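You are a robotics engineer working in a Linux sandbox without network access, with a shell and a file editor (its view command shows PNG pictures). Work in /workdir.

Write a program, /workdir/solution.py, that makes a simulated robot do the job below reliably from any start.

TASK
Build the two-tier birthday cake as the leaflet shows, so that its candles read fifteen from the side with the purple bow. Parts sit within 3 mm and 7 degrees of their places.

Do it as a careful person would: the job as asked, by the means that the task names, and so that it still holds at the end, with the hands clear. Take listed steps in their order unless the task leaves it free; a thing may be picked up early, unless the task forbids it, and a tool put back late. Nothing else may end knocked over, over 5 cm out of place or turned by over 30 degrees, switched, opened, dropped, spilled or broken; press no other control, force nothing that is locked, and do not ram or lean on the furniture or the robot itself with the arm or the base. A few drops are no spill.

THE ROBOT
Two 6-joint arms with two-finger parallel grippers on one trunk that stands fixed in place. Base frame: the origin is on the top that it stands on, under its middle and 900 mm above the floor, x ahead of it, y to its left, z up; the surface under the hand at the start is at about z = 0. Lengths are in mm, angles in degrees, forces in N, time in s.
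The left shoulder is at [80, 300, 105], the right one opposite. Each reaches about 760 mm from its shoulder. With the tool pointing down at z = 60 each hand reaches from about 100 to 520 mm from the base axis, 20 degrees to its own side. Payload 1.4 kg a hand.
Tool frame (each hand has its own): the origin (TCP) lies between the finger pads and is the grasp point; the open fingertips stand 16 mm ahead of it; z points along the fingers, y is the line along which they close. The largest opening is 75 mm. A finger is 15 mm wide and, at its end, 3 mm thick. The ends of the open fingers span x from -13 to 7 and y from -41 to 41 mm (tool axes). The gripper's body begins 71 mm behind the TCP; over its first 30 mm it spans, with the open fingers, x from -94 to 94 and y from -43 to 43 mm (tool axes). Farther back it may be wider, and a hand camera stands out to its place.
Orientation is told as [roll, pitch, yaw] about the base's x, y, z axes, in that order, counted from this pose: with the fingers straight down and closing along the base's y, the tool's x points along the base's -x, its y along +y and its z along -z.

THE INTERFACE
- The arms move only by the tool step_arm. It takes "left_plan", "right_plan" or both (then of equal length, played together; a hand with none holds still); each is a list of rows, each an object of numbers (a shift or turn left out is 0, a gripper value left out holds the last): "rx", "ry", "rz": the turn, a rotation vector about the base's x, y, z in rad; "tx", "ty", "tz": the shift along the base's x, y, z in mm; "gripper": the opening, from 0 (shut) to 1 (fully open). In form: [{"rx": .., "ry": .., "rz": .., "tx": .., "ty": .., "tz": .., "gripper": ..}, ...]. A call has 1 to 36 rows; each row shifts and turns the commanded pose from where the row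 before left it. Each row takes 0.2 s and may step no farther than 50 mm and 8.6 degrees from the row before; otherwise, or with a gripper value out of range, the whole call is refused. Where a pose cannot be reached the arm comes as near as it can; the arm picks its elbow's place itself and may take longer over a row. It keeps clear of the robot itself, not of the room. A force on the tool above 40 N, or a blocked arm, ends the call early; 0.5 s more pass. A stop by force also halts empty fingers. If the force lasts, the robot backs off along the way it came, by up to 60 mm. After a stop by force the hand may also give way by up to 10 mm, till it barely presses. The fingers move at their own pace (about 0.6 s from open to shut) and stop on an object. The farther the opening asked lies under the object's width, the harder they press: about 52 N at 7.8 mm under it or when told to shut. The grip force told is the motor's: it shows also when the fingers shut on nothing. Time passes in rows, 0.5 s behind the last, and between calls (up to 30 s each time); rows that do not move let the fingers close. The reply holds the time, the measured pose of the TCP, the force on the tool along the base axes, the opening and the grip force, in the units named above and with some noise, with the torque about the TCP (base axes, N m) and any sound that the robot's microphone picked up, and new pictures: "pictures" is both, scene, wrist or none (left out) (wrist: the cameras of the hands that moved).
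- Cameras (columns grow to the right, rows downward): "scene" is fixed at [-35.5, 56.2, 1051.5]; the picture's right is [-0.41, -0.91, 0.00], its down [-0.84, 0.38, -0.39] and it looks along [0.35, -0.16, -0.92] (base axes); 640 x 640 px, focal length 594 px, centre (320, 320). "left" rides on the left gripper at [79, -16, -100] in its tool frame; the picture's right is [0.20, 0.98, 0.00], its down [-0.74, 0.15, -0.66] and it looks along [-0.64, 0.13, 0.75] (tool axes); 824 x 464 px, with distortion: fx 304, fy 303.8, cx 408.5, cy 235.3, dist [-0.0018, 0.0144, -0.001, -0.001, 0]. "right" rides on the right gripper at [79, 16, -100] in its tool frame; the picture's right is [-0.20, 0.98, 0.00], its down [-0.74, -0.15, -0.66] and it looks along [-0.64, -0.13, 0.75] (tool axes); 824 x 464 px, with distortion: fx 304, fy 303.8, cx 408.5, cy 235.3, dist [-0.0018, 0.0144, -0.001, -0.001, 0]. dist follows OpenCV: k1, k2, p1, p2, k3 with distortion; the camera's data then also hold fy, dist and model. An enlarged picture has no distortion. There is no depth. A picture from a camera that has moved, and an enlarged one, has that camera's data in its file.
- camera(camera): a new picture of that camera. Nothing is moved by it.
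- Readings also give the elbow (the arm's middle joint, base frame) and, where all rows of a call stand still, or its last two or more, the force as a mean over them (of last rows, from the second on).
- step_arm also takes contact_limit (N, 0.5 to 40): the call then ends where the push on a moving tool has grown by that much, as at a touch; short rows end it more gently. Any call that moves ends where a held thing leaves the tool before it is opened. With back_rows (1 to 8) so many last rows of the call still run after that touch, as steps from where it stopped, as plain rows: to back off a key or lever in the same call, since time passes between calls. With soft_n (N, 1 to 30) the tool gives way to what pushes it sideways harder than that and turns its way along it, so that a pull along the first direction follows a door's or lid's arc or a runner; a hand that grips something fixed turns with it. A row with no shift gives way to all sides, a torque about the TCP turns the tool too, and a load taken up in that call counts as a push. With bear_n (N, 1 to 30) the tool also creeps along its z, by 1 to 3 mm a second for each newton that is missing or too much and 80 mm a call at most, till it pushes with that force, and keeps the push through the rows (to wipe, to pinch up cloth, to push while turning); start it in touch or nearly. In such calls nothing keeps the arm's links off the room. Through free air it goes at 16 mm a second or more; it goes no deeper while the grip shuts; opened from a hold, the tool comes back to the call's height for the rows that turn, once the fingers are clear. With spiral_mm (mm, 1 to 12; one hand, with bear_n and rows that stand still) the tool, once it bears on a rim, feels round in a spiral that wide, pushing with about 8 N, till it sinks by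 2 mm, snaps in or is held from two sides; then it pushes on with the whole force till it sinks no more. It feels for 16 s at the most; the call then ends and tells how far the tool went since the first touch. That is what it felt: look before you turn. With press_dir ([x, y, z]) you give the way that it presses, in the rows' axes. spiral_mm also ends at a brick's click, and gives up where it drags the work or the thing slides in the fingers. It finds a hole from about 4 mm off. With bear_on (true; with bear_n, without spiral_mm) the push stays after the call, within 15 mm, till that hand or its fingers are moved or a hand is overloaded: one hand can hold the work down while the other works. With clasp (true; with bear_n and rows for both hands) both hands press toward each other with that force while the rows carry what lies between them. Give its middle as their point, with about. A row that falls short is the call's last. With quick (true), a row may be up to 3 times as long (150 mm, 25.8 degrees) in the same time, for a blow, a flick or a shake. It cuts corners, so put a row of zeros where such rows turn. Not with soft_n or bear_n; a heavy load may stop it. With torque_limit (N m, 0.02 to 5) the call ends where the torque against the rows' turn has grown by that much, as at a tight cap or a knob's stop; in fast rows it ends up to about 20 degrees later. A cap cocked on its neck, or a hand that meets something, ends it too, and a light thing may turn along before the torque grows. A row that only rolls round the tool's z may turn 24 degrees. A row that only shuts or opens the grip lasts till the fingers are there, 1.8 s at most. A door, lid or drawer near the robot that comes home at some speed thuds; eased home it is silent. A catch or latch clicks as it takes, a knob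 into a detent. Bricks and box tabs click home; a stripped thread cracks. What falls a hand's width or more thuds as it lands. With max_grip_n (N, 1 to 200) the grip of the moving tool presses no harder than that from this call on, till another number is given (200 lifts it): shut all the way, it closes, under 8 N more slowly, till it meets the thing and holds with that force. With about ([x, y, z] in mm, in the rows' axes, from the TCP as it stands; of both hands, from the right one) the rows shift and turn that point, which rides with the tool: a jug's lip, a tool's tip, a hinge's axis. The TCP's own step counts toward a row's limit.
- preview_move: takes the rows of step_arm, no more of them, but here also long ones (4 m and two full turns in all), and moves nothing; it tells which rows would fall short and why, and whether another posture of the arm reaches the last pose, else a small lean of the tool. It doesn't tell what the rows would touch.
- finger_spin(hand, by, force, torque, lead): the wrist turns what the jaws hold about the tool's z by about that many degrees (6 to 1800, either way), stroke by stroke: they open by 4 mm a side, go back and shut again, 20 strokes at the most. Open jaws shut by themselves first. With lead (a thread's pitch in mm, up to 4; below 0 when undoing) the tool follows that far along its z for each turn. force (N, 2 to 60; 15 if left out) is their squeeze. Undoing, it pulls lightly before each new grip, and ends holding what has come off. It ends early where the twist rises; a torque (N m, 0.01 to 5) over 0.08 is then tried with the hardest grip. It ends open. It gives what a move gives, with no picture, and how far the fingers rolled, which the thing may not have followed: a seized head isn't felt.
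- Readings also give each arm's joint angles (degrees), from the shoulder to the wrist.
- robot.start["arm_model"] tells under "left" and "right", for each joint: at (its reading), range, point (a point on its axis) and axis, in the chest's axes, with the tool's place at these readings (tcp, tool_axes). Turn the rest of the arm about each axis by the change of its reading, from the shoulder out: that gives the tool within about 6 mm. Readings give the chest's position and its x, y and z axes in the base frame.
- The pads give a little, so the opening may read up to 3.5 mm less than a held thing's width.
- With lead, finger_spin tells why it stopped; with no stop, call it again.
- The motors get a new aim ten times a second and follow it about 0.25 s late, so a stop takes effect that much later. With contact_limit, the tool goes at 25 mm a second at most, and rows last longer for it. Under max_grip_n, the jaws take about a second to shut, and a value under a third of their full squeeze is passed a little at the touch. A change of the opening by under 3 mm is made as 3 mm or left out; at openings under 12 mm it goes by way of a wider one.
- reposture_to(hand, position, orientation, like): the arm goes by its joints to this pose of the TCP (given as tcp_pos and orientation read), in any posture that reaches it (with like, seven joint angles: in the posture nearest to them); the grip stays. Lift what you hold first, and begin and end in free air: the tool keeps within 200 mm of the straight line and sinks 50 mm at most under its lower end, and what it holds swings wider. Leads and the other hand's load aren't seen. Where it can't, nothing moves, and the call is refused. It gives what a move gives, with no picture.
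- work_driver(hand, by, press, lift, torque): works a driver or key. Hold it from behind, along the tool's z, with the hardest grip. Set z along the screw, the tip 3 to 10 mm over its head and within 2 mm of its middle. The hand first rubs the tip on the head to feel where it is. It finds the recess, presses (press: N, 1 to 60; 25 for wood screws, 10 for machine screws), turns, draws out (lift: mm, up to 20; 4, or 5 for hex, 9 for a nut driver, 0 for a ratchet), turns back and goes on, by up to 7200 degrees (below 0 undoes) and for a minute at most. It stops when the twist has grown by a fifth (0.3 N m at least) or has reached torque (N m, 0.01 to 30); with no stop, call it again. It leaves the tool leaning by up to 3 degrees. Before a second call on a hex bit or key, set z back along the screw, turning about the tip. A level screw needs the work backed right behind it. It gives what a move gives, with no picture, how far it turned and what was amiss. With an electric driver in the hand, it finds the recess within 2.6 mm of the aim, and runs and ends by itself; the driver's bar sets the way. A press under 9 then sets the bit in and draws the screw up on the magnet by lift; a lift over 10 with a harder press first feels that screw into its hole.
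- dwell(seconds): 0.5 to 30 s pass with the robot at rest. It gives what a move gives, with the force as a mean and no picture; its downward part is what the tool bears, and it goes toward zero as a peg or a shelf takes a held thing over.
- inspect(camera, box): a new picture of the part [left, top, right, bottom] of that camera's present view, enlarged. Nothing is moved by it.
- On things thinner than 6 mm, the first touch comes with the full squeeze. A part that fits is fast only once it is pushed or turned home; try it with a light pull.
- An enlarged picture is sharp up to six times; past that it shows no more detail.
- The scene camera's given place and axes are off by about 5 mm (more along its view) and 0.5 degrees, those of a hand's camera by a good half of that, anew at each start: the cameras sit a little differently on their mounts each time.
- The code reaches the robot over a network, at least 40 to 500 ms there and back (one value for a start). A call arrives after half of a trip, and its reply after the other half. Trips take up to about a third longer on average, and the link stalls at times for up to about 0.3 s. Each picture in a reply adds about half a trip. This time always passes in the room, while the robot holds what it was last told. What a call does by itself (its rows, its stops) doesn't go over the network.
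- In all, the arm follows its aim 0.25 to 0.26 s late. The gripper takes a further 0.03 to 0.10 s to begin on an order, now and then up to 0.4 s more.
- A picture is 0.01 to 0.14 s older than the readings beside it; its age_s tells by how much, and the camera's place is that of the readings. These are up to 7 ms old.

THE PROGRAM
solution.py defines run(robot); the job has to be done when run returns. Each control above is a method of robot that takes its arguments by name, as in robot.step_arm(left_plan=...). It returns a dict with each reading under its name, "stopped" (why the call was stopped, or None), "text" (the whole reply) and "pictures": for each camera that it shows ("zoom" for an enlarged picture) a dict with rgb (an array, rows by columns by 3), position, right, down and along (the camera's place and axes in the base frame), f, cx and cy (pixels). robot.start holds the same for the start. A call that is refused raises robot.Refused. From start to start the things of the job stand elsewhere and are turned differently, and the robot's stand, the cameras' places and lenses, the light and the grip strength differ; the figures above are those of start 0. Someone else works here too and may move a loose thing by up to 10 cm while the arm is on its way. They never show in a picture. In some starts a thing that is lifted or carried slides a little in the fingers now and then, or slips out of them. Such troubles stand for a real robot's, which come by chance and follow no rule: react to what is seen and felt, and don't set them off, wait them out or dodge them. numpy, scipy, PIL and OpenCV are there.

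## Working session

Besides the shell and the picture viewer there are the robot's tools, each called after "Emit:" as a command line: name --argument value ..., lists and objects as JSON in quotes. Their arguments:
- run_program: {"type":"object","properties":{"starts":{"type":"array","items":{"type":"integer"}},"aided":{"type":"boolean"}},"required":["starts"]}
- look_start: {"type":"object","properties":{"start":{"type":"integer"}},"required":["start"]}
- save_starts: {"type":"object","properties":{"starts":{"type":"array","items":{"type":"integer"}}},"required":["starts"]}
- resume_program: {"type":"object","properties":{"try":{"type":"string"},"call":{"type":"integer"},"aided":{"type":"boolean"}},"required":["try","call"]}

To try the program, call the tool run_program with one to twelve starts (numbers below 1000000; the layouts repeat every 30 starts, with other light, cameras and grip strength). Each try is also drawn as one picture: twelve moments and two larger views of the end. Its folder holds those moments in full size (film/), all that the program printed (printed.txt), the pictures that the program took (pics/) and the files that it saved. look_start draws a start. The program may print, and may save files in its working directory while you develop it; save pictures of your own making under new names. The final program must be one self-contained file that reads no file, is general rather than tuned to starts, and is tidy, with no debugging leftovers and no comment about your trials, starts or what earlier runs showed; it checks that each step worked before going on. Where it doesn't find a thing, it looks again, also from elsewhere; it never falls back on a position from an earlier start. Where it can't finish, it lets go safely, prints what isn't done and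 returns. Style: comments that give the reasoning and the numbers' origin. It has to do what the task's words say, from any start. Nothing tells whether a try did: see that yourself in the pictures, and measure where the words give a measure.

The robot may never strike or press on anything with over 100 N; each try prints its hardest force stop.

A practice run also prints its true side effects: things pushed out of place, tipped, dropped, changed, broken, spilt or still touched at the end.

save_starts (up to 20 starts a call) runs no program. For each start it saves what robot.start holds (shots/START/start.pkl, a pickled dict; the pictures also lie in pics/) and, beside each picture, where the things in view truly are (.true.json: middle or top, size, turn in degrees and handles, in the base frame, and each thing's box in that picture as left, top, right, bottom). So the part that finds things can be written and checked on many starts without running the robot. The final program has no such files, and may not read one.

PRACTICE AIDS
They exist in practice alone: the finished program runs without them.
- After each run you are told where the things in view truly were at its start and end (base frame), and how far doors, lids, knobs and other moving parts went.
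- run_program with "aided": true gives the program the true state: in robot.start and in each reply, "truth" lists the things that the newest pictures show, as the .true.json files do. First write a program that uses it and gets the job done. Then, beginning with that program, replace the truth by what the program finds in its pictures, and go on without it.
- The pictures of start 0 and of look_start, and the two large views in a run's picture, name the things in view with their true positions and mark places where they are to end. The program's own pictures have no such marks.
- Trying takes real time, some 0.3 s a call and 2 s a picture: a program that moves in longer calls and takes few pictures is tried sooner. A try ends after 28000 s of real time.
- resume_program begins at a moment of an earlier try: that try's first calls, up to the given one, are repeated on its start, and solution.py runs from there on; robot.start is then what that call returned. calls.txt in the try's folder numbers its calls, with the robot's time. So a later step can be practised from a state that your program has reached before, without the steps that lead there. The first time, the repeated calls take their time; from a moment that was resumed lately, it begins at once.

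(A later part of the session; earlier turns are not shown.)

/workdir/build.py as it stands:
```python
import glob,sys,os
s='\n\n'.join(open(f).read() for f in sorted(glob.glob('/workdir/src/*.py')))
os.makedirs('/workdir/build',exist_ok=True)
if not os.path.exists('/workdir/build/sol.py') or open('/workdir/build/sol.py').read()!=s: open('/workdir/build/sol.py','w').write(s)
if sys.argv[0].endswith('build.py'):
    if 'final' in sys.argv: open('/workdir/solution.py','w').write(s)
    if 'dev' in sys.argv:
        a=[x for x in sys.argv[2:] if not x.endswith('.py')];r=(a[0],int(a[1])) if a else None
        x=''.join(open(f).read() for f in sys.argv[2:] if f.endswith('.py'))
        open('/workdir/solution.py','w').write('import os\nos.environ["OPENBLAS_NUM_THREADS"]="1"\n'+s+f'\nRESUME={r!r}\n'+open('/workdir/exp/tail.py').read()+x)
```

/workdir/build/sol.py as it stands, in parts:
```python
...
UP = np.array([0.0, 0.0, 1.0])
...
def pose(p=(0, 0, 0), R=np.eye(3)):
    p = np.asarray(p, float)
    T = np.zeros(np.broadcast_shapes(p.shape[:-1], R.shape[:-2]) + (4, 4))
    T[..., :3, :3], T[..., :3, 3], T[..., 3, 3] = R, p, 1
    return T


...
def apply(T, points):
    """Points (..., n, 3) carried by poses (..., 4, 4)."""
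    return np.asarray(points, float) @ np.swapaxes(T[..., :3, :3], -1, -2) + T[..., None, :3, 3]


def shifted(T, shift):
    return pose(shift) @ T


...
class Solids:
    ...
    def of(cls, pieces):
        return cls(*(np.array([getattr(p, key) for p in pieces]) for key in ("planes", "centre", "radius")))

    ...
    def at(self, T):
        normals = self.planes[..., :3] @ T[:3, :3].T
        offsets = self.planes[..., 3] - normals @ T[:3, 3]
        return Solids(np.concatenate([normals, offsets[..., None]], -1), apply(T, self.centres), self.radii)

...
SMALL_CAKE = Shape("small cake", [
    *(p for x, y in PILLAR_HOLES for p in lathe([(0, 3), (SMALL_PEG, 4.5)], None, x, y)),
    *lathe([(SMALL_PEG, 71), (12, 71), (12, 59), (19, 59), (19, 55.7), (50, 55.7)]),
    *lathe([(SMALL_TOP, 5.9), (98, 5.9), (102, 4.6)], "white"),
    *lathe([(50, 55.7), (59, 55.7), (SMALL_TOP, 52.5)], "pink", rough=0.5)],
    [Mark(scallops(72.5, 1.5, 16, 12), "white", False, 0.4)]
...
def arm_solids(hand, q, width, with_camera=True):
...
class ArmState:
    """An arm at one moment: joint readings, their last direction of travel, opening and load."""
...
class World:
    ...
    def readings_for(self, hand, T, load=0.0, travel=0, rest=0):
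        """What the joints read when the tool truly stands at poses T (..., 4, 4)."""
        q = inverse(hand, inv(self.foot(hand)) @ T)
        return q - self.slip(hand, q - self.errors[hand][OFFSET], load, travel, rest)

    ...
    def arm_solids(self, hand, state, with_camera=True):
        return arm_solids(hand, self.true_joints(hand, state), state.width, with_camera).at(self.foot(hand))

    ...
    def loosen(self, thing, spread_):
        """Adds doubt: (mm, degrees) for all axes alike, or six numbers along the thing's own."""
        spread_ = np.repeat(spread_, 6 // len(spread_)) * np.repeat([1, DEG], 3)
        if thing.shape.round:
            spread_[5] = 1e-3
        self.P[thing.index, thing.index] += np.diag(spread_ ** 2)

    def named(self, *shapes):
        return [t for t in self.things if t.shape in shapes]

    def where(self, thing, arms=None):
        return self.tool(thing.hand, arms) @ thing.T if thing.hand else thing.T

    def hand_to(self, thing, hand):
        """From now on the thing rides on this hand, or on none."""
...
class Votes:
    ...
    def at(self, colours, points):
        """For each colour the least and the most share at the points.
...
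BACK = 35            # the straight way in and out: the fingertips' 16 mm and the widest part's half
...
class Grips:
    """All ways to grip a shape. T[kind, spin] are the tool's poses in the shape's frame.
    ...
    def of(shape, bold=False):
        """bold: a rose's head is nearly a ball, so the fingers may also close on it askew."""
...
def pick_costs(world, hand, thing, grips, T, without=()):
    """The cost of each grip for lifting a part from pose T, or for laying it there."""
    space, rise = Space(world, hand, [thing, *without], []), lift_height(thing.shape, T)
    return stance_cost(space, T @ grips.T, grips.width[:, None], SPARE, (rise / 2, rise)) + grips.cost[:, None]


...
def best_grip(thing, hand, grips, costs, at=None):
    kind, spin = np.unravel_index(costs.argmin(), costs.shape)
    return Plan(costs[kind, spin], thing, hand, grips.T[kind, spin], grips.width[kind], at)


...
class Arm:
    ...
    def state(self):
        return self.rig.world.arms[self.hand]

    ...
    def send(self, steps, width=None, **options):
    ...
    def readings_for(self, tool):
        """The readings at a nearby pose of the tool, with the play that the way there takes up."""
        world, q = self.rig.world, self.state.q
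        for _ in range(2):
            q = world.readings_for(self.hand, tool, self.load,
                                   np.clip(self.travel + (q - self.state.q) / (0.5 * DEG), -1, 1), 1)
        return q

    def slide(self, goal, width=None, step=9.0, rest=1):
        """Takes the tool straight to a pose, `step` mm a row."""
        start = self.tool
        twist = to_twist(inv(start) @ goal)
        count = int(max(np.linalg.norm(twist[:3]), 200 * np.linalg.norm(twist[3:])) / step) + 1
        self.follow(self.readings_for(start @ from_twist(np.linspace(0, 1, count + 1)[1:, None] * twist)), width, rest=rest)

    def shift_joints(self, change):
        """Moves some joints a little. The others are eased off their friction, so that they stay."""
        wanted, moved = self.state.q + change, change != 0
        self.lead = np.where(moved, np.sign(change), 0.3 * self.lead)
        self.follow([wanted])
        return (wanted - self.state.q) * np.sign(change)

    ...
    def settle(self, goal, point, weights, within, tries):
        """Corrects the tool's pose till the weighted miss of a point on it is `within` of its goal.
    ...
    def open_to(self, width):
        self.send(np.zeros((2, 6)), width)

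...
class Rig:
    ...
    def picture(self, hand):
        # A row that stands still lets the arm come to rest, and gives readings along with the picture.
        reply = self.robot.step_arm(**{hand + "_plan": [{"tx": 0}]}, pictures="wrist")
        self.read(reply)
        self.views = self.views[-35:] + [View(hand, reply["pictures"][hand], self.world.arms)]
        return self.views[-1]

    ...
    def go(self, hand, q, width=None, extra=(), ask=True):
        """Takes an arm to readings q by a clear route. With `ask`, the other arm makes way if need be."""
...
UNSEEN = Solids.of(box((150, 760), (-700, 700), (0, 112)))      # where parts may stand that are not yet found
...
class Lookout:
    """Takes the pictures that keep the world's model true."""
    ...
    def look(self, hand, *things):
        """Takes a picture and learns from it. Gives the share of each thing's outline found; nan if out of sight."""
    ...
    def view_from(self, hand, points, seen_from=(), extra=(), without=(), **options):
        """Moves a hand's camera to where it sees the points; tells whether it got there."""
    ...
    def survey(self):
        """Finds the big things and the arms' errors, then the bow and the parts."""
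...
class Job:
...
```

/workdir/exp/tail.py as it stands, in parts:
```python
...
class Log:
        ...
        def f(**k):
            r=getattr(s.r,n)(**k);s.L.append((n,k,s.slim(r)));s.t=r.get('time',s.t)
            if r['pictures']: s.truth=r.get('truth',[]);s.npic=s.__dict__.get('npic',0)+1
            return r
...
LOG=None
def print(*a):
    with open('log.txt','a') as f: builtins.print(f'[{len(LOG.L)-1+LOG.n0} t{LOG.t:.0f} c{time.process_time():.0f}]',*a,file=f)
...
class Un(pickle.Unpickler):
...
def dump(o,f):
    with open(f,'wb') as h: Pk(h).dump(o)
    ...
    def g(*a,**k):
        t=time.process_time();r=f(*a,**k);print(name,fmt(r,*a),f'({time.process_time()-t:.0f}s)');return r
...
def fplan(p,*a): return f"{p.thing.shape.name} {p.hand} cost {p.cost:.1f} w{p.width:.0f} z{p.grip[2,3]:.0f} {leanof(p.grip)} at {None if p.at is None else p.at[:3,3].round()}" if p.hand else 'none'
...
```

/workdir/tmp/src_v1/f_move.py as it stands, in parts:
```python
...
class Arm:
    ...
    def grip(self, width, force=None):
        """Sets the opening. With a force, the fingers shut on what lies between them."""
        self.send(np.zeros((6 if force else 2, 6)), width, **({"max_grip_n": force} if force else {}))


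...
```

```bash
cd /workdir; cat > exp/x4.py <<'E'

SETS=[[(0,5),(0,6),(0,7),(0,7.9)],[(9.8,200),(9.4,200),(9.0,200),(8.6,200)],[(9,6),(8.5,6.5),(8,7),(7,7.5)],[(0,4),(0,5.5),(0,6.5),(0,7.5)]]
def _run(robot):
    s=int(os.getcwd().split('start')[-1]);kind=s%4
    Lookout.find_bow=Lookout.cover=Lookout.find_missing=lambda *a:None
    job=Job(robot);job.eyes.survey();w=job.world;rig=job.rig;sm=w.named(SMALL_CAKE)[0];g=Grips.of(SMALL_CAKE);h='right';arm=job.arms[h]
    lean=np.degrees(np.arccos(-g.T[:,0,2,2]));seat=sm.T@pose()
    p=best_grip(sm,h,g,pick_costs(w,h,sm,g,sm.T)+np.where(np.abs(lean-30)<1,0,50)[:,None]+20*(((sm.T@g.T)[...,0,2])<0.3));print(fplan(p))
    def tool(b): return sm.T@p.grip@pose((0,0,-b))
    def shot(tag,hand=h):
        v=rig.picture(hand);r=LOG.L[-1][2];t=[t for t in r['truth'] if t['name']=='small pink cake']
        vv=rig.views;rig.views=[];dump(w,f'w{len(LOG.L)-1}.pkl');rig.views=vv
        print('shot',tag,hand[0],r[h+'_gripper_width'],r[h+'_finger_force'],np.round(r[h+'_tcp_pos']),[(x['centre'],x['tilt'],x['yaw']) for x in t])
    rig.go(h,w.readings_for(h,tool(BACK)),26,[UNSEEN.at(pose((0,0,-30)))])
    job.eyes.view_from('left',apply(sm.T,SMALL_CAKE.skin),extra=[w.arm_solids(h,ArmState(w.readings_for(h,tool(b)),0,30)) for b in (0,-20)]+[UNSEEN],without=[sm],rise=(15,50),distance=(220,400))
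    for ask,most in SETS[kind]:
        try:
            w.loosen(sm,(2,2,.3,.2,.2,2))
            for b in (BACK/2,0):
                job.eyes.look(h,sm);shot('free');arm.slide(tool(b),26);arm.settle(tool(b),np.zeros(3),np.diag([1,1,.7,25,25,25]),2.5 if b else 1.5,3)
            job.eyes.look('left',sm);job.eyes.look(h,sm);shot('free');T0=sm.T.copy();start=arm.tool
            if kind!=3: arm.open_to(15.5)
            arm.send(np.zeros((2,6)),ask,max_grip_n=most);f=[(arm.state.width,arm.squeeze)]
            for _ in range(4): arm.send(np.zeros((1,6)));f.append((arm.state.width,arm.squeeze))
            print('SHUT',ask,most,f);shot('shut');w.hand_to(sm,h)
            arm.slide(shifted(arm.tool,16*UP),step=5);shot('lift');shot('lift','left');up=arm.tool
            for d in (1,-1,0): arm.slide(shifted(up,(0,12*d,0)),step=12,rest=0)
            LOG.dwell(seconds=20);shot('dwelt')
            arm.slide(shifted(start,-1*UP),step=5)
        except Setback as e: print('lost')
        if sm.hand: w.hand_to(sm,None)
        sm.T=T0;arm.shift_joints(np.zeros(6));arm.send(np.zeros((3,6)),26,max_grip_n=200);shot('open');arm.slide(tool(BACK))
    job.eyes.look(h,sm);shot('free');LOG.dwell(seconds=20);shot('free')
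E
python3 build.py dev exp/x4.py
```

```text
(no output)
```

Emit:
run_program --starts '[60,61,66,63,64,65,70,67,68,69,74,71]' --aided true

```text
start 60: the program ran to its end; ended at 398 s after 182 calls; force stops 0; side effects: cake top tier broken; picture: runs/015_start60/film.png
truly, at the start (base frame, mm): large pink cake middle [272.0, -93.0, 40.0], turned -89.0 degrees; white cake pillar middle [551.0, 284.0, 57.0], turned -131.0 degrees; white cake pillar middle [569.0, 174.0, 47.0], turned -32.0 degrees; white cake pillar middle [561.0, 84.0, 18.0], turned -80.0 degrees; white cake pillar middle [329.0, 113.0, 57.0], turned -135.0 degrees; red rose pick middle [416.0, 313.0, 21.0], turned -92.0 degrees; red rose pick middle [426.0, 209.0, 21.0], turned 84.0 degrees; yellow rose pick middle [492.0, 58.0, 11.0], turned 77.0 degrees; yellow rose pick middle [438.0, -5.0, 11.0], turned 163.0 degrees; small pink cake middle [335.0, -387.0, 73.0], turned -91.0 degrees; purple five candle middle [190.0, -396.0, 44.0], turned -91.0 degrees; gold crown topper middle [114.0, -428.0, 14.0], turned -47.0 degrees; water bottle cap middle [382.0, 362.0, 7.0], turned -90.0 degrees; dark trimmings board middle [418.0, 205.0, 22.0], turned -90.0 degrees; leaflet middle [548.0, -170.0, 133.0], turned -90.0 degrees; dark tier board middle [290.0, -407.0, 15.0], turned -91.0 degrees
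truly, at the end (base frame, mm): large pink cake middle [272.0, -93.0, 40.0], turned -89.0 degrees; white cake pillar middle [551.0, 284.0, 57.0], turned -131.0 degrees; white cake pillar middle [569.0, 174.0, 47.0], turned -32.0 degrees; white cake pillar middle [561.0, 84.0, 18.0], turned -80.0 degrees; white cake pillar middle [329.0, 113.0, 57.0], turned -135.0 degrees; red rose pick middle [416.0, 313.0, 21.0], turned -92.0 degrees; red rose pick middle [426.0, 209.0, 21.0], turned 84.0 degrees; yellow rose pick middle [492.0, 58.0, 11.0], turned 77.0 degrees; yellow rose pick middle [438.0, -5.0, 11.0], turned 163.0 degrees; small pink cake middle [323.0, -378.0, 78.0], turned -97.0 degrees; purple one candle middle [191.0, -321.0, 44.0], turned -91.0 degrees; purple five candle middle [190.0, -396.0, 44.0], turned -91.0 degrees; gold crown topper middle [114.0, -428.0, 14.0], turned -47.0 degrees; dark tier board middle [290.0, -407.0, 15.0], turned -91.0 degrees; leaflet middle [548.0, -170.0, 133.0], turned -90.0 degrees; purple mug middle [621.0, -581.0, 46.0], turned -1.0 degrees
[182 t398 c10] shot free r 25.7 0.0 [ 322. -363.  142.] [([323.0, -378.0, 78.0], 4, -97.0)] | setbacks 0

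start 61: the program ran to its end; ended at 312 s after 152 calls; force stops 0; side effects: cake top tier broken; picture: runs/015_start61/film.png
truly, at the start (base frame, mm): large pink cake middle [291.0, 61.0, 40.0], turned -93.0 degrees; white cake pillar middle [602.0, 355.0, 12.0], turned -116.0 degrees; white cake pillar middle [552.0, 425.0, 20.0], turned 95.0 degrees; white cake pillar middle [285.0, 214.0, 47.0], turned -101.0 degrees; white cake pillar middle [427.0, 289.0, 57.0], turned 25.0 degrees; red rose pick middle [667.0, 291.0, 11.0], turned -38.0 degrees; yellow rose pick middle [438.0, 268.0, 32.0], turned 166.0 degrees; yellow rose pick middle [364.0, 479.0, 36.0], turned 100.0 degrees; small pink cake middle [316.0, -252.0, 73.0], turned -86.0 degrees; purple one candle middle [167.0, -199.0, 44.0], turned -86.0 degrees; purple five candle middle [172.0, -273.0, 44.0], turned -86.0 degrees; gold crown topper middle [239.0, -127.0, 19.0], turned -6.0 degrees; dark trimmings board middle [418.0, 355.0, 22.0], turned -90.0 degrees; dark tier board middle [273.0, -276.0, 15.0], turned -86.0 degrees; purple mug middle [612.0, -367.0, 46.0], turned -25.0 degrees; water bottle cap middle [382.0, 512.0, 7.0], turned -90.0 degrees
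truly, at the end (base frame, mm): large pink cake middle [291.0, 61.0, 40.0], turned -93.0 degrees; white cake pillar middle [602.0, 355.0, 12.0], turned -116.0 degrees; white cake pillar middle [552.0, 425.0, 20.0], turned 95.0 degrees; white cake pillar middle [285.0, 214.0, 47.0], turned -101.0 degrees; white cake pillar middle [427.0, 289.0, 57.0], turned 25.0 degrees; red rose pick middle [667.0, 291.0, 11.0], turned -38.0 degrees; red rose pick middle [520.0, 175.0, 14.0], turned 21.0 degrees; yellow rose pick middle [438.0, 268.0, 32.0], turned 166.0 degrees; yellow rose pick middle [364.0, 479.0, 36.0], turned 100.0 degrees; small pink cake middle [306.0, -246.0, 73.0], turned -89.0 degrees; purple one candle middle [167.0, -199.0, 44.0], turned -86.0 degrees; purple five candle middle [172.0, -273.0, 44.0], turned -86.0 degrees; gold crown topper middle [239.0, -127.0, 20.0], turned -7.0 degrees; dark tier board middle [273.0, -276.0, 15.0], turned -86.0 degrees; leaflet middle [558.0, -14.0, 133.0], turned -90.0 degrees; purple mug middle [612.0, -367.0, 46.0], turned -25.0 degrees
[152 t312 c9] shot free r 26.6 0.1 [ 307. -230.  146.] [([306.0, -246.0, 73.0], 0, -89.0)] | setbacks 2

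start 66: the program ran to its end; ended at 373 s after 175 calls; force stops 0; side effects: none; picture: runs/015_start66/film.png
truly, at the start (base frame, mm): large pink cake middle [276.0, -161.0, 40.0], turned -97.0 degrees; white cake pillar middle [394.0, 110.0, 57.0], turned -23.0 degrees; white cake pillar middle [441.0, 200.0, 57.0], turned 151.0 degrees; white cake pillar middle [396.0, 167.0, 57.0], turned -106.0 degrees; white cake pillar middle [296.0, 162.0, 57.0], turned -159.0 degrees; red rose pick middle [614.0, 60.0, 11.0], turned -56.0 degrees; red rose pick middle [336.0, -36.0, 11.0], turned -20.0 degrees; yellow rose pick middle [547.0, 269.0, 21.0], turned 164.0 degrees; yellow rose pick middle [307.0, 24.0, 17.0], turned -38.0 degrees; small pink cake middle [338.0, -425.0, 73.0], turned -90.0 degrees; purple one candle middle [193.0, -361.0, 44.0], turned -90.0 degrees; purple five candle middle [193.0, -435.0, 44.0], turned -90.0 degrees; gold crown topper middle [181.0, -572.0, 45.0], turned 11.0 degrees; water bottle cap middle [382.0, 312.0, 7.0], turned -90.0 degrees; leaflet middle [548.0, -220.0, 133.0], turned -90.0 degrees; dark trimmings board middle [418.0, 155.0, 22.0], turned -90.0 degrees
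truly, at the end (base frame, mm): large pink cake middle [276.0, -161.0, 40.0], turned -97.0 degrees; white cake pillar middle [394.0, 110.0, 57.0], turned -23.0 degrees; white cake pillar middle [441.0, 200.0, 57.0], turned 151.0 degrees; white cake pillar middle [396.0, 167.0, 57.0], turned -106.0 degrees; white cake pillar middle [296.0, 162.0, 57.0], turned -159.0 degrees; red rose pick middle [614.0, 60.0, 11.0], turned -56.0 degrees; red rose pick middle [336.0, -36.0, 11.0], turned -20.0 degrees; yellow rose pick middle [547.0, 269.0, 21.0], turned 164.0 degrees; yellow rose pick middle [307.0, 24.0, 17.0], turned -38.0 degrees; small pink cake middle [339.0, -425.0, 73.0], turned -110.0 degrees; purple one candle middle [193.0, -361.0, 44.0], turned -90.0 degrees; purple five candle middle [193.0, -436.0, 44.0], turned -90.0 degrees; gold crown topper middle [181.0, -572.0, 45.0], turned 11.0 degrees; dark tier board middle [293.0, -445.0, 15.0], turned -90.0 degrees; leaflet middle [548.0, -220.0, 133.0], turned -90.0 degrees; purple mug middle [634.0, -590.0, 46.0], turned 1.0 degrees
[175 t373 c11] shot free r 25.7 0.2 [ 335. -410.  152.] [([339.0, -425.0, 73.0], 0, -110.0)] | setbacks 0

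start 63: the program ran to its end; ended at 363 s after 177 calls; force stops 0; side effects: cake top tier broken; picture: runs/015_start63/film.png
truly, at the start (base frame, mm): large pink cake middle [203.0, -19.0, 40.0], turned 0.0 degrees; white cake pillar middle [203.0, 194.0, 12.0], turned 92.0 degrees; white cake pillar middle [510.0, 334.0, 57.0], turned -137.0 degrees; white cake pillar middle [521.0, 230.0, 57.0], turned 122.0 degrees; white cake pillar middle [319.0, 224.0, 57.0], turned -110.0 degrees; red rose pick middle [175.0, 356.0, 11.0], turned -67.0 degrees; red rose pick middle [427.0, 241.0, 32.0], turned 178.0 degrees; yellow rose pick middle [558.0, 143.0, 17.0], turned -28.0 degrees; yellow rose pick middle [406.0, 334.0, 21.0], turned 126.0 degrees; small pink cake middle [333.0, -321.0, 73.0], turned -89.0 degrees; purple five candle middle [188.0, -334.0, 44.0], turned -89.0 degrees; gold crown topper middle [153.0, -467.0, 45.0], turned 124.0 degrees; dark trimmings board middle [418.0, 255.0, 22.0], turned -90.0 degrees; water bottle cap middle [382.0, 412.0, 7.0], turned -90.0 degrees; dark tier board middle [288.0, -342.0, 15.0], turned -89.0 degrees; leaflet middle [554.0, -113.0, 133.0], turned -91.0 degrees
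truly, at the end (base frame, mm): large pink cake middle [203.0, -19.0, 40.0], turned 0.0 degrees; white cake pillar middle [203.0, 194.0, 12.0], turned 92.0 degrees; white cake pillar middle [510.0, 334.0, 57.0], turned -137.0 degrees; white cake pillar middle [521.0, 230.0, 57.0], turned 122.0 degrees; white cake pillar middle [319.0, 224.0, 57.0], turned -110.0 degrees; red rose pick middle [175.0, 356.0, 11.0], turned -67.0 degrees; yellow rose pick middle [558.0, 143.0, 17.0], turned -28.0 degrees; small pink cake middle [330.0, -318.0, 73.0], turned -94.0 degrees; purple one candle middle [186.0, -260.0, 44.0], turned -89.0 degrees; purple five candle middle [188.0, -335.0, 44.0], turned -89.0 degrees; gold crown topper middle [153.0, -467.0, 45.0], turned 124.0 degrees; dark tier board middle [288.0, -342.0, 15.0], turned -89.0 degrees; leaflet middle [554.0, -113.0, 133.0], turned -91.0 degrees; purple mug middle [661.0, -465.0, 46.0], turned -13.0 degrees; zested lime middle [730.0, -260.0, 27.0], turned -159.0 degrees
[177 t362 c10] shot free r 25.9 0.1 [ 325. -303.  140.] [([330.0, -318.0, 73.0], 0, -94.0)] | setbacks 0

start 64: the program ran to its end; ended at 407 s after 176 calls; force stops 0; side effects: none; picture: runs/015_start64/film.png
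truly, at the start (base frame, mm): large pink cake middle [275.0, -122.0, 40.0], turned -94.0 degrees; white cake pillar middle [549.0, 18.0, 47.0], turned -17.0 degrees; white cake pillar middle [567.0, 273.0, 47.0], turned -157.0 degrees; white cake pillar middle [301.0, 135.0, 57.0], turned -146.0 degrees; white cake pillar middle [519.0, 143.0, 57.0], turned 17.0 degrees; red rose pick middle [390.0, 45.0, 34.0], turned -98.0 degrees; red rose pick middle [418.0, 231.0, 21.0], turned 125.0 degrees; yellow rose pick middle [235.0, 77.0, 15.0], turned -30.0 degrees; yellow rose pick middle [564.0, 130.0, 17.0], turned 87.0 degrees; small pink cake middle [311.0, -436.0, 73.0], turned -92.0 degrees; purple one candle middle [169.0, -366.0, 44.0], turned -92.0 degrees; purple five candle middle [166.0, -441.0, 44.0], turned -92.0 degrees; gold crown topper middle [233.0, -549.0, 45.0], turned -25.0 degrees; water bottle cap middle [382.0, 312.0, 7.0], turned -90.0 degrees; leaflet middle [530.0, -239.0, 133.0], turned -89.0 degrees; dark trimmings board middle [418.0, 155.0, 22.0], turned -90.0 degrees
truly, at the end (base frame, mm): large pink cake middle [275.0, -122.0, 40.0], turned -94.0 degrees; white cake pillar middle [549.0, 18.0, 47.0], turned -17.0 degrees; white cake pillar middle [567.0, 273.0, 47.0], turned -157.0 degrees; white cake pillar middle [301.0, 135.0, 57.0], turned -146.0 degrees; white cake pillar middle [519.0, 143.0, 57.0], turned 17.0 degrees; red rose pick middle [390.0, 45.0, 34.0], turned -98.0 degrees; red rose pick middle [418.0, 231.0, 21.0], turned 125.0 degrees; yellow rose pick middle [235.0, 77.0, 15.0], turned -30.0 degrees; yellow rose pick middle [564.0, 130.0, 17.0], turned 87.0 degrees; small pink cake middle [302.0, -431.0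, 73.0], turned -101.0 degrees; purple one candle middle [169.0, -366.0, 44.0], turned -92.0 degrees; purple five candle middle [166.0, -441.0, 44.0], turned -92.0 degrees; gold crown topper middle [233.0, -549.0, 45.0], turned -25.0 degrees; dark tier board middle [266.0, -454.0, 15.0], turned -92.0 degrees; leaflet middle [530.0, -239.0, 133.0], turned -89.0 degrees; purple mug middle [619.0, -585.0, 46.0], turned -7.0 degrees
[176 t407 c11] shot free r 25.8 0.1 [ 299. -413.  148.] [([302.0, -431.0, 73.0], 0, -101.0)] | setbacks 0

start 65: the program ran to its end; ended at 152 s after 68 calls; force stops 0; side effects: cake top tier broken; picture: runs/015_start65/film.png
truly, at the start (base frame, mm): large pink cake middle [293.0, -148.0, 40.0], turned -171.0 degrees; white cake pillar middle [536.0, 62.0, 57.0], turned 28.0 degrees; white cake pillar middle [521.0, 260.0, 57.0], turned 57.0 degrees; white cake pillar middle [558.0, 155.0, 20.0], turned -75.0 degrees; white cake pillar middle [409.0, 189.0, 33.0], turned -93.0 degrees; red rose pick middle [315.0, 292.0, 17.0], turned -162.0 degrees; red rose pick middle [431.0, -8.0, 22.0], turned 18.0 degrees; yellow rose pick middle [262.0, 41.0, 22.0], turned 24.0 degrees; small pink cake middle [325.0, -463.0, 73.0], turned -95.0 degrees; purple one candle middle [186.0, -386.0, 44.0], turned -95.0 degrees; purple five candle middle [180.0, -460.0, 44.0], turned -95.0 degrees; gold crown topper middle [303.0, -581.0, 45.0], turned 60.0 degrees; water bottle cap middle [382.0, 312.0, 7.0], turned -90.0 degrees; leaflet middle [547.0, -210.0, 133.0], turned -89.0 degrees; dark trimmings board middle [418.0, 155.0, 22.0], turned -90.0 degrees; dark tier board middle [279.0, -479.0, 15.0], turned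 -95.0 degrees
truly, at the end (base frame, mm): large pink cake middle [293.0, -148.0, 40.0], turned -171.0 degrees; white cake pillar middle [409.0, 189.0, 33.0], turned -93.0 degrees; red rose pick middle [315.0, 292.0, 17.0], turned -162.0 degrees; red rose pick middle [431.0, -8.0, 22.0], turned 18.0 degrees; yellow rose pick middle [262.0, 41.0, 22.0], turned 24.0 degrees; yellow rose pick middle [199.0, 197.0, 15.0], turned -11.0 degrees; small pink cake middle [325.0, -463.0, 73.0], turned -95.0 degrees; purple one candle middle [186.0, -386.0, 44.0], turned -95.0 degrees; purple five candle middle [180.0, -460.0, 44.0], turned -95.0 degrees; gold crown topper middle [303.0, -581.0, 45.0], turned 60.0 degrees; dark tier board middle [279.0, -479.0, 15.0], turned -95.0 degrees; purple mug middle [597.0, -619.0, 46.0], turned 2.0 degrees; leaflet middle [547.0, -210.0, 133.0], turned -89.0 degrees; zested lime middle [730.0, -360.0, 27.0], turned -159.0 degrees
^^^^^^^^^^^^^^^^^^^^^^^
  File "solution.py", line 1647, in send
    raise Setback(f"the {self.hand} arm stopped: {reply['stopped'] or 'out of reach'}")
<run_path>.Setback: the right arm stopped: stopped in row 2 (right hand): the held thing left the tool; the commanded pose is now the measured one

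 | setbacks 2

start 70: the program ran to its end; ended at 384 s after 178 calls; force stops 0; side effects: none; picture: runs/015_start70/film.png
truly, at the start (base frame, mm): large pink cake middle [283.0, -143.0, 40.0], turned -91.0 degrees; white cake pillar middle [322.0, 282.0, 57.0], turned -163.0 degrees; white cake pillar middle [426.0, 272.0, 21.0], turned 6.0 degrees; white cake pillar middle [284.0, 265.0, 20.0], turned -46.0 degrees; white cake pillar middle [388.0, 78.0, 57.0], turned -44.0 degrees; red rose pick middle [571.0, 302.0, 11.0], turned 61.0 degrees; red rose pick middle [317.0, 210.0, 34.0], turned 175.0 degrees; yellow rose pick middle [439.0, 315.0, 15.0], turned -160.0 degrees; small pink cake middle [335.0, -439.0, 73.0], turned -90.0 degrees; purple one candle middle [190.0, -373.0, 44.0], turned -90.0 degrees; purple five candle middle [190.0, -448.0, 44.0], turned -90.0 degrees; gold crown topper middle [163.0, -526.0, 45.0], turned -157.0 degrees; water bottle cap middle [381.0, 315.0, 7.0], turned -87.0 degrees; leaflet middle [548.0, -220.0, 133.0], turned -90.0 degrees; dark trimmings board middle [418.0, 155.0, 22.0], turned -90.0 degrees; dark tier board middle [290.0, -458.0, 15.0], turned -90.0 degrees
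truly, at the end (base frame, mm): large pink cake middle [283.0, -143.0, 40.0], turned -91.0 degrees; white cake pillar middle [322.0, 282.0, 57.0], turned -163.0 degrees; white cake pillar middle [426.0, 272.0, 21.0], turned 6.0 degrees; white cake pillar middle [284.0, 265.0, 20.0], turned -46.0 degrees; white cake pillar middle [388.0, 78.0, 57.0], turned -44.0 degrees; red rose pick middle [317.0, 210.0, 34.0], turned 175.0 degrees; small pink cake middle [324.0, -432.0, 78.0], turned -97.0 degrees; purple one candle middle [190.0, -373.0, 44.0], turned -90.0 degrees; purple five candle middle [190.0, -448.0, 44.0], turned -90.0 degrees; gold crown topper middle [163.0, -526.0, 45.0], turned -157.0 degrees; dark tier board middle [290.0, -458.0, 15.0], turned -90.0 degrees; leaflet middle [548.0, -220.0, 133.0], turned -90.0 degrees; wooden cone board middle [468.0, -445.0, -170.0], turned -90.0 degrees; purple mug middle [641.0, -575.0, 46.0], turned -36.0 degrees; zested lime middle [730.0, -360.0, 27.0], turned -159.0 degrees
[178 t384 c11] shot free r 25.7 0.1 [ 322. -415.  136.] [([324.0, -432.0, 78.0], 4, -97.0)] | setbacks 0

start 67: the program ran to its end; ended at 358 s after 173 calls; force stops 0; side effects: cake top tier broken; picture: runs/015_start67/film.png
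truly, at the start (base frame, mm): large pink cake middle [274.0, -170.0, 40.0], turned 88.0 degrees; white cake pillar middle [425.0, 123.0, 57.0], turned 72.0 degrees; white cake pillar middle [552.0, 114.0, 57.0], turned -10.0 degrees; white cake pillar middle [267.0, 186.0, 47.0], turned -145.0 degrees; white cake pillar middle [546.0, 27.0, 57.0], turned -54.0 degrees; red rose pick middle [615.0, 109.0, 15.0], turned -141.0 degrees; red rose pick middle [437.0, 182.0, 34.0], turned -163.0 degrees; yellow rose pick middle [420.0, 4.0, 22.0], turned 13.0 degrees; small pink cake middle [312.0, -430.0, 73.0], turned -88.0 degrees; purple one candle middle [165.0, -370.0, 44.0], turned -88.0 degrees; purple five candle middle [167.0, -445.0, 44.0], turned -88.0 degrees; gold crown topper middle [231.0, -571.0, 45.0], turned -40.0 degrees; water bottle cap middle [382.0, 312.0, 7.0], turned -90.0 degrees; leaflet middle [526.0, -237.0, 133.0], turned -90.0 degrees; dark trimmings board middle [418.0, 155.0, 22.0], turned -90.0 degrees; dark tier board middle [267.0, -451.0, 15.0], turned -88.0 degrees
truly, at the end (base frame, mm): large pink cake middle [274.0, -170.0, 40.0], turned 88.0 degrees; white cake pillar middle [425.0, 123.0, 57.0], turned 72.0 degrees; white cake pillar middle [267.0, 186.0, 47.0], turned -145.0 degrees; yellow rose pick middle [253.0, 70.0, 11.0], turned -3.0 degrees; yellow rose pick middle [420.0, 4.0, 22.0], turned 13.0 degrees; small pink cake middle [306.0, -425.0, 73.0], turned -94.0 degrees; purple one candle middle [165.0, -370.0, 44.0], turned -88.0 degrees; purple five candle middle [167.0, -445.0, 44.0], turned -88.0 degrees; gold crown topper middle [231.0, -571.0, 45.0], turned -40.0 degrees; dark tier board middle [267.0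, -451.0, 15.0], turned -88.0 degrees; leaflet middle [526.0, -237.0, 133.0], turned -90.0 degrees; wooden cone board middle [468.0, -445.0, -170.0], turned -90.0 degrees; purple mug middle [644.0, -641.0, 46.0], turned 5.0 degrees; dark trimmings board middle [418.0, 155.0, 22.0], turned -90.0 degrees
[173 t358 c10] shot free r 25.9 0.2 [ 302. -418.  150.] [([306.0, -425.0, 73.0], 0, -94.0)] | setbacks 0

start 68: the program ran to its end; ended at 404 s after 174 calls; force stops 0; side effects: cake top tier broken; picture: runs/015_start68/film.png
truly, at the start (base frame, mm): large pink cake middle [240.0, 28.0, 40.0], turned -93.0 degrees; white cake pillar middle [521.0, 455.0, 57.0], turned 125.0 degrees; white cake pillar middle [393.0, 392.0, 57.0], turned 83.0 degrees; white cake pillar middle [541.0, 327.0, 57.0], turned -66.0 degrees; white cake pillar middle [449.0, 222.0, 57.0], turned -178.0 degrees; red rose pick middle [523.0, 180.0, 11.0], turned -164.0 degrees; red rose pick middle [301.0, 168.0, 22.0], turned 142.0 degrees; yellow rose pick middle [277.0, 366.0, 17.0], turned -128.0 degrees; yellow rose pick middle [308.0, 452.0, 25.0], turned 8.0 degrees; small pink cake middle [338.0, -225.0, 73.0], turned -90.0 degrees; purple one candle middle [193.0, -161.0, 44.0], turned -90.0 degrees; purple five candle middle [193.0, -235.0, 44.0], turned -90.0 degrees; gold crown topper middle [245.0, -369.0, 45.0], turned 30.0 degrees; dark trimmings board middle [421.0, 340.0, 22.0], turned -90.0 degrees; dark tier board middle [293.0, -245.0, 15.0], turned -90.0 degrees; water bottle cap middle [382.0, 512.0, 7.0], turned -90.0 degrees
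truly, at the end (base frame, mm): large pink cake middle [240.0, 28.0, 40.0], turned -93.0 degrees; white cake pillar middle [521.0, 455.0, 57.0], turned 125.0 degrees; white cake pillar middle [393.0, 392.0, 57.0], turned 83.0 degrees; white cake pillar middle [449.0, 222.0, 57.0], turned -178.0 degrees; red rose pick middle [301.0, 168.0, 22.0], turned 142.0 degrees; yellow rose pick middle [277.0, 366.0, 17.0], turned -128.0 degrees; small pink cake middle [338.0, -223.0, 73.0], turned -100.0 degrees; purple five candle middle [193.0, -236.0, 44.0], turned -90.0 degrees; gold crown topper middle [245.0, -369.0, 45.0], turned 30.0 degrees; dark tier board middle [293.0, -245.0, 15.0], turned -90.0 degrees; leaflet middle [549.0, -50.0, 133.0], turned -91.0 degrees; purple mug middle [674.0, -399.0, 46.0], turned 12.0 degrees; dark trimmings board middle [421.0, 340.0, 22.0], turned -90.0 degrees; small black dish middle [755.0, -175.0, 15.0], turned -90.0 degrees
[174 t404 c9] shot free r 26.5 0.1 [ 329. -203.  142.] [([338.0, -223.0, 73.0], 0, -100.0)] | setbacks 0

start 69: the program ran to its end; ended at 255 s after 134 calls; force stops 0; side effects: cake top tier broken; picture: runs/015_start69/film.png
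truly, at the start (base frame, mm): large pink cake middle [276.0, 32.0, 40.0], turned -87.0 degrees; white cake pillar middle [519.0, 498.0, 12.0], turned 1.0 degrees; white cake pillar middle [329.0, 321.0, 57.0], turned 160.0 degrees; white cake pillar middle [325.0, 198.0, 57.0], turned -78.0 degrees; white cake pillar middle [403.0, 272.0, 57.0], turned 147.0 degrees; red rose pick middle [300.0, 460.0, 22.0], turned -106.0 degrees; red rose pick middle [516.0, 380.0, 35.0], turned 37.0 degrees; yellow rose pick middle [255.0, 254.0, 22.0], turned 64.0 degrees; yellow rose pick middle [406.0, 393.0, 21.0], turned 57.0 degrees; small pink cake middle [317.0, -294.0, 73.0], turned -87.0 degrees; purple five candle middle [171.0, -310.0, 44.0], turned -87.0 degrees; gold crown topper middle [194.0, -154.0, 14.0], turned -179.0 degrees; dark trimmings board middle [418.0, 305.0, 22.0], turned -90.0 degrees; dark tier board middle [272.0, -315.0, 15.0], turned -87.0 degrees; water bottle cap middle [382.0, 462.0, 7.0], turned -90.0 degrees; purple mug middle [646.0, -407.0, 46.0], turned -28.0 degrees
truly, at the end (base frame, mm): large pink cake middle [276.0, 32.0, 40.0], turned -87.0 degrees; white cake pillar middle [519.0, 498.0, 12.0], turned 1.0 degrees; white cake pillar middle [329.0, 321.0, 57.0], turned 160.0 degrees; white cake pillar middle [325.0, 198.0, 57.0], turned -78.0 degrees; white cake pillar middle [403.0, 272.0, 57.0], turned 147.0 degrees; red rose pick middle [300.0, 460.0, 22.0], turned -106.0 degrees; red rose pick middle [516.0, 380.0, 35.0], turned 37.0 degrees; yellow rose pick middle [255.0, 254.0, 22.0], turned 64.0 degrees; yellow rose pick middle [406.0, 393.0, 21.0], turned 57.0 degrees; small pink cake middle [319.0, -298.0, 73.0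], turned -92.0 degrees; purple one candle middle [168.0, -235.0, 44.0], turned -87.0 degrees; purple five candle middle [171.0, -310.0, 44.0], turned -87.0 degrees; dark tier board middle [272.0, -315.0, 15.0], turned -87.0 degrees; leaflet middle [543.0, -57.0, 133.0], turned -90.0 degrees; purple mug middle [646.0, -407.0, 46.0], turned -28.0 degrees; zested lime middle [730.0, -210.0, 27.0], turned -159.0 degrees
[134 t255 c9] shot free r 26.5 0.1 [ 306. -274.  146.] [([319.0, -298.0, 73.0], 0, -92.0)] | setbacks 3

start 74: the program ran to its end; ended at 369 s after 174 calls; force stops 0; side effects: none; picture: runs/015_start74/film.png
truly, at the start (base frame, mm): large pink cake middle [300.0, -61.0, 40.0], turned -93.0 degrees; white cake pillar middle [291.0, 124.0, 57.0], turned 169.0 degrees; white cake pillar middle [286.0, 207.0, 57.0], turned 107.0 degrees; white cake pillar middle [414.0, 363.0, 57.0], turned -92.0 degrees; white cake pillar middle [408.0, 153.0, 57.0], turned -106.0 degrees; red rose pick middle [543.0, 362.0, 25.0], turned 41.0 degrees; yellow rose pick middle [400.0, 255.0, 25.0], turned -167.0 degrees; yellow rose pick middle [280.0, 262.0, 32.0], turned -32.0 degrees; small pink cake middle [311.0, -348.0, 73.0], turned -92.0 degrees; purple one candle middle [168.0, -279.0, 44.0], turned -92.0 degrees; purple five candle middle [165.0, -354.0, 44.0], turned -92.0 degrees; gold crown topper middle [222.0, -467.0, 45.0], turned -147.0 degrees; dark trimmings board middle [419.0, 249.0, 22.0], turned -88.0 degrees; water bottle cap middle [382.0, 412.0, 7.0], turned -90.0 degrees; dark tier board middle [265.0, -366.0, 15.0], turned -92.0 degrees; leaflet middle [553.0, -138.0, 133.0], turned -89.0 degrees
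truly, at the end (base frame, mm): large pink cake middle [300.0, -61.0, 40.0], turned -93.0 degrees; white cake pillar middle [291.0, 124.0, 57.0], turned 169.0 degrees; white cake pillar middle [286.0, 207.0, 57.0], turned 107.0 degrees; white cake pillar middle [408.0, 153.0, 57.0], turned -106.0 degrees; red rose pick middle [515.0, 207.0, 34.0], turned 21.0 degrees; yellow rose pick middle [280.0, 262.0, 32.0], turned -32.0 degrees; small pink cake middle [297.0, -347.0, 73.0], turned -104.0 degrees; purple one candle middle [168.0, -279.0, 44.0], turned -92.0 degrees; purple five candle middle [166.0, -354.0, 44.0], turned -92.0 degrees; gold crown topper middle [222.0, -467.0, 45.0], turned -147.0 degrees; dark tier board middle [265.0, -367.0, 15.0], turned -92.0 degrees; leaflet middle [553.0, -138.0, 133.0], turned -89.0 degrees; purple mug middle [594.0, -481.0, 46.0], turned -2.0 degrees
[174 t368 c10] shot free r 25.8 0.1 [ 292. -328.  137.] [([297.0, -347.0, 73.0], 0, -104.0)] | setbacks 0

start 71: the program ran to its end; ended at 381 s after 171 calls; force stops 0; side effects: cake top tier broken; picture: runs/015_start71/film.png
truly, at the start (base frame, mm): large pink cake middle [303.0, -101.0, 40.0], turned -89.0 degrees; white cake pillar middle [556.0, 328.0, 47.0], turned 131.0 degrees; white cake pillar middle [525.0, 74.0, 57.0], turned 17.0 degrees; white cake pillar middle [302.0, 39.0, 42.0], turned -12.0 degrees; white cake pillar middle [376.0, 148.0, 57.0], turned -16.0 degrees; red rose pick middle [308.0, 289.0, 34.0], turned 151.0 degrees; red rose pick middle [430.0, 138.0, 35.0], turned 178.0 degrees; yellow rose pick middle [498.0, 246.0, 21.0], turned 28.0 degrees; yellow rose pick middle [603.0, 179.0, 11.0], turned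 -178.0 degrees; small pink cake middle [332.0, -368.0, 73.0], turned -91.0 degrees; purple one candle middle [188.0, -302.0, 44.0], turned -91.0 degrees; purple five candle middle [187.0, -376.0, 44.0], turned -91.0 degrees; gold crown topper middle [149.0, -486.0, 45.0], turned 4.0 degrees; water bottle cap middle [382.0, 362.0, 7.0], turned -90.0 degrees; dark trimmings board middle [407.0, 202.0, 22.0], turned -91.0 degrees; dark tier board middle [286.0, -388.0, 15.0], turned -91.0 degrees
truly, at the end (base frame, mm): large pink cake middle [303.0, -101.0, 40.0], turned -89.0 degrees; white cake pillar middle [556.0, 328.0, 47.0], turned 131.0 degrees; white cake pillar middle [376.0, 148.0, 57.0], turned -16.0 degrees; red rose pick middle [308.0, 289.0, 34.0], turned 151.0 degrees; red rose pick middle [430.0, 138.0, 35.0], turned 178.0 degrees; small pink cake middle [321.0, -363.0, 73.0], turned -98.0 degrees; purple one candle middle [188.0, -302.0, 44.0], turned -91.0 degrees; purple five candle middle [187.0, -377.0, 44.0], turned -91.0 degrees; gold crown topper middle [149.0, -487.0, 45.0], turned 4.0 degrees; dark tier board middle [286.0, -388.0, 15.0], turned -91.0 degrees; leaflet middle [548.0, -172.0, 133.0], turned -89.0 degrees; purple mug middle [602.0, -502.0, 46.0], turned 16.0 degrees; dark trimmings board middle [407.0, 202.0, 22.0], turned -91.0 degrees; zested lime middle [730.0, -310.0, 27.0], turned -159.0 degrees
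[171 t381 c11] shot free r 26.3 0.1 [ 316. -349.  140.] [([321.0, -363.0, 73.0], 0, -98.0)] | setbacks 0
```

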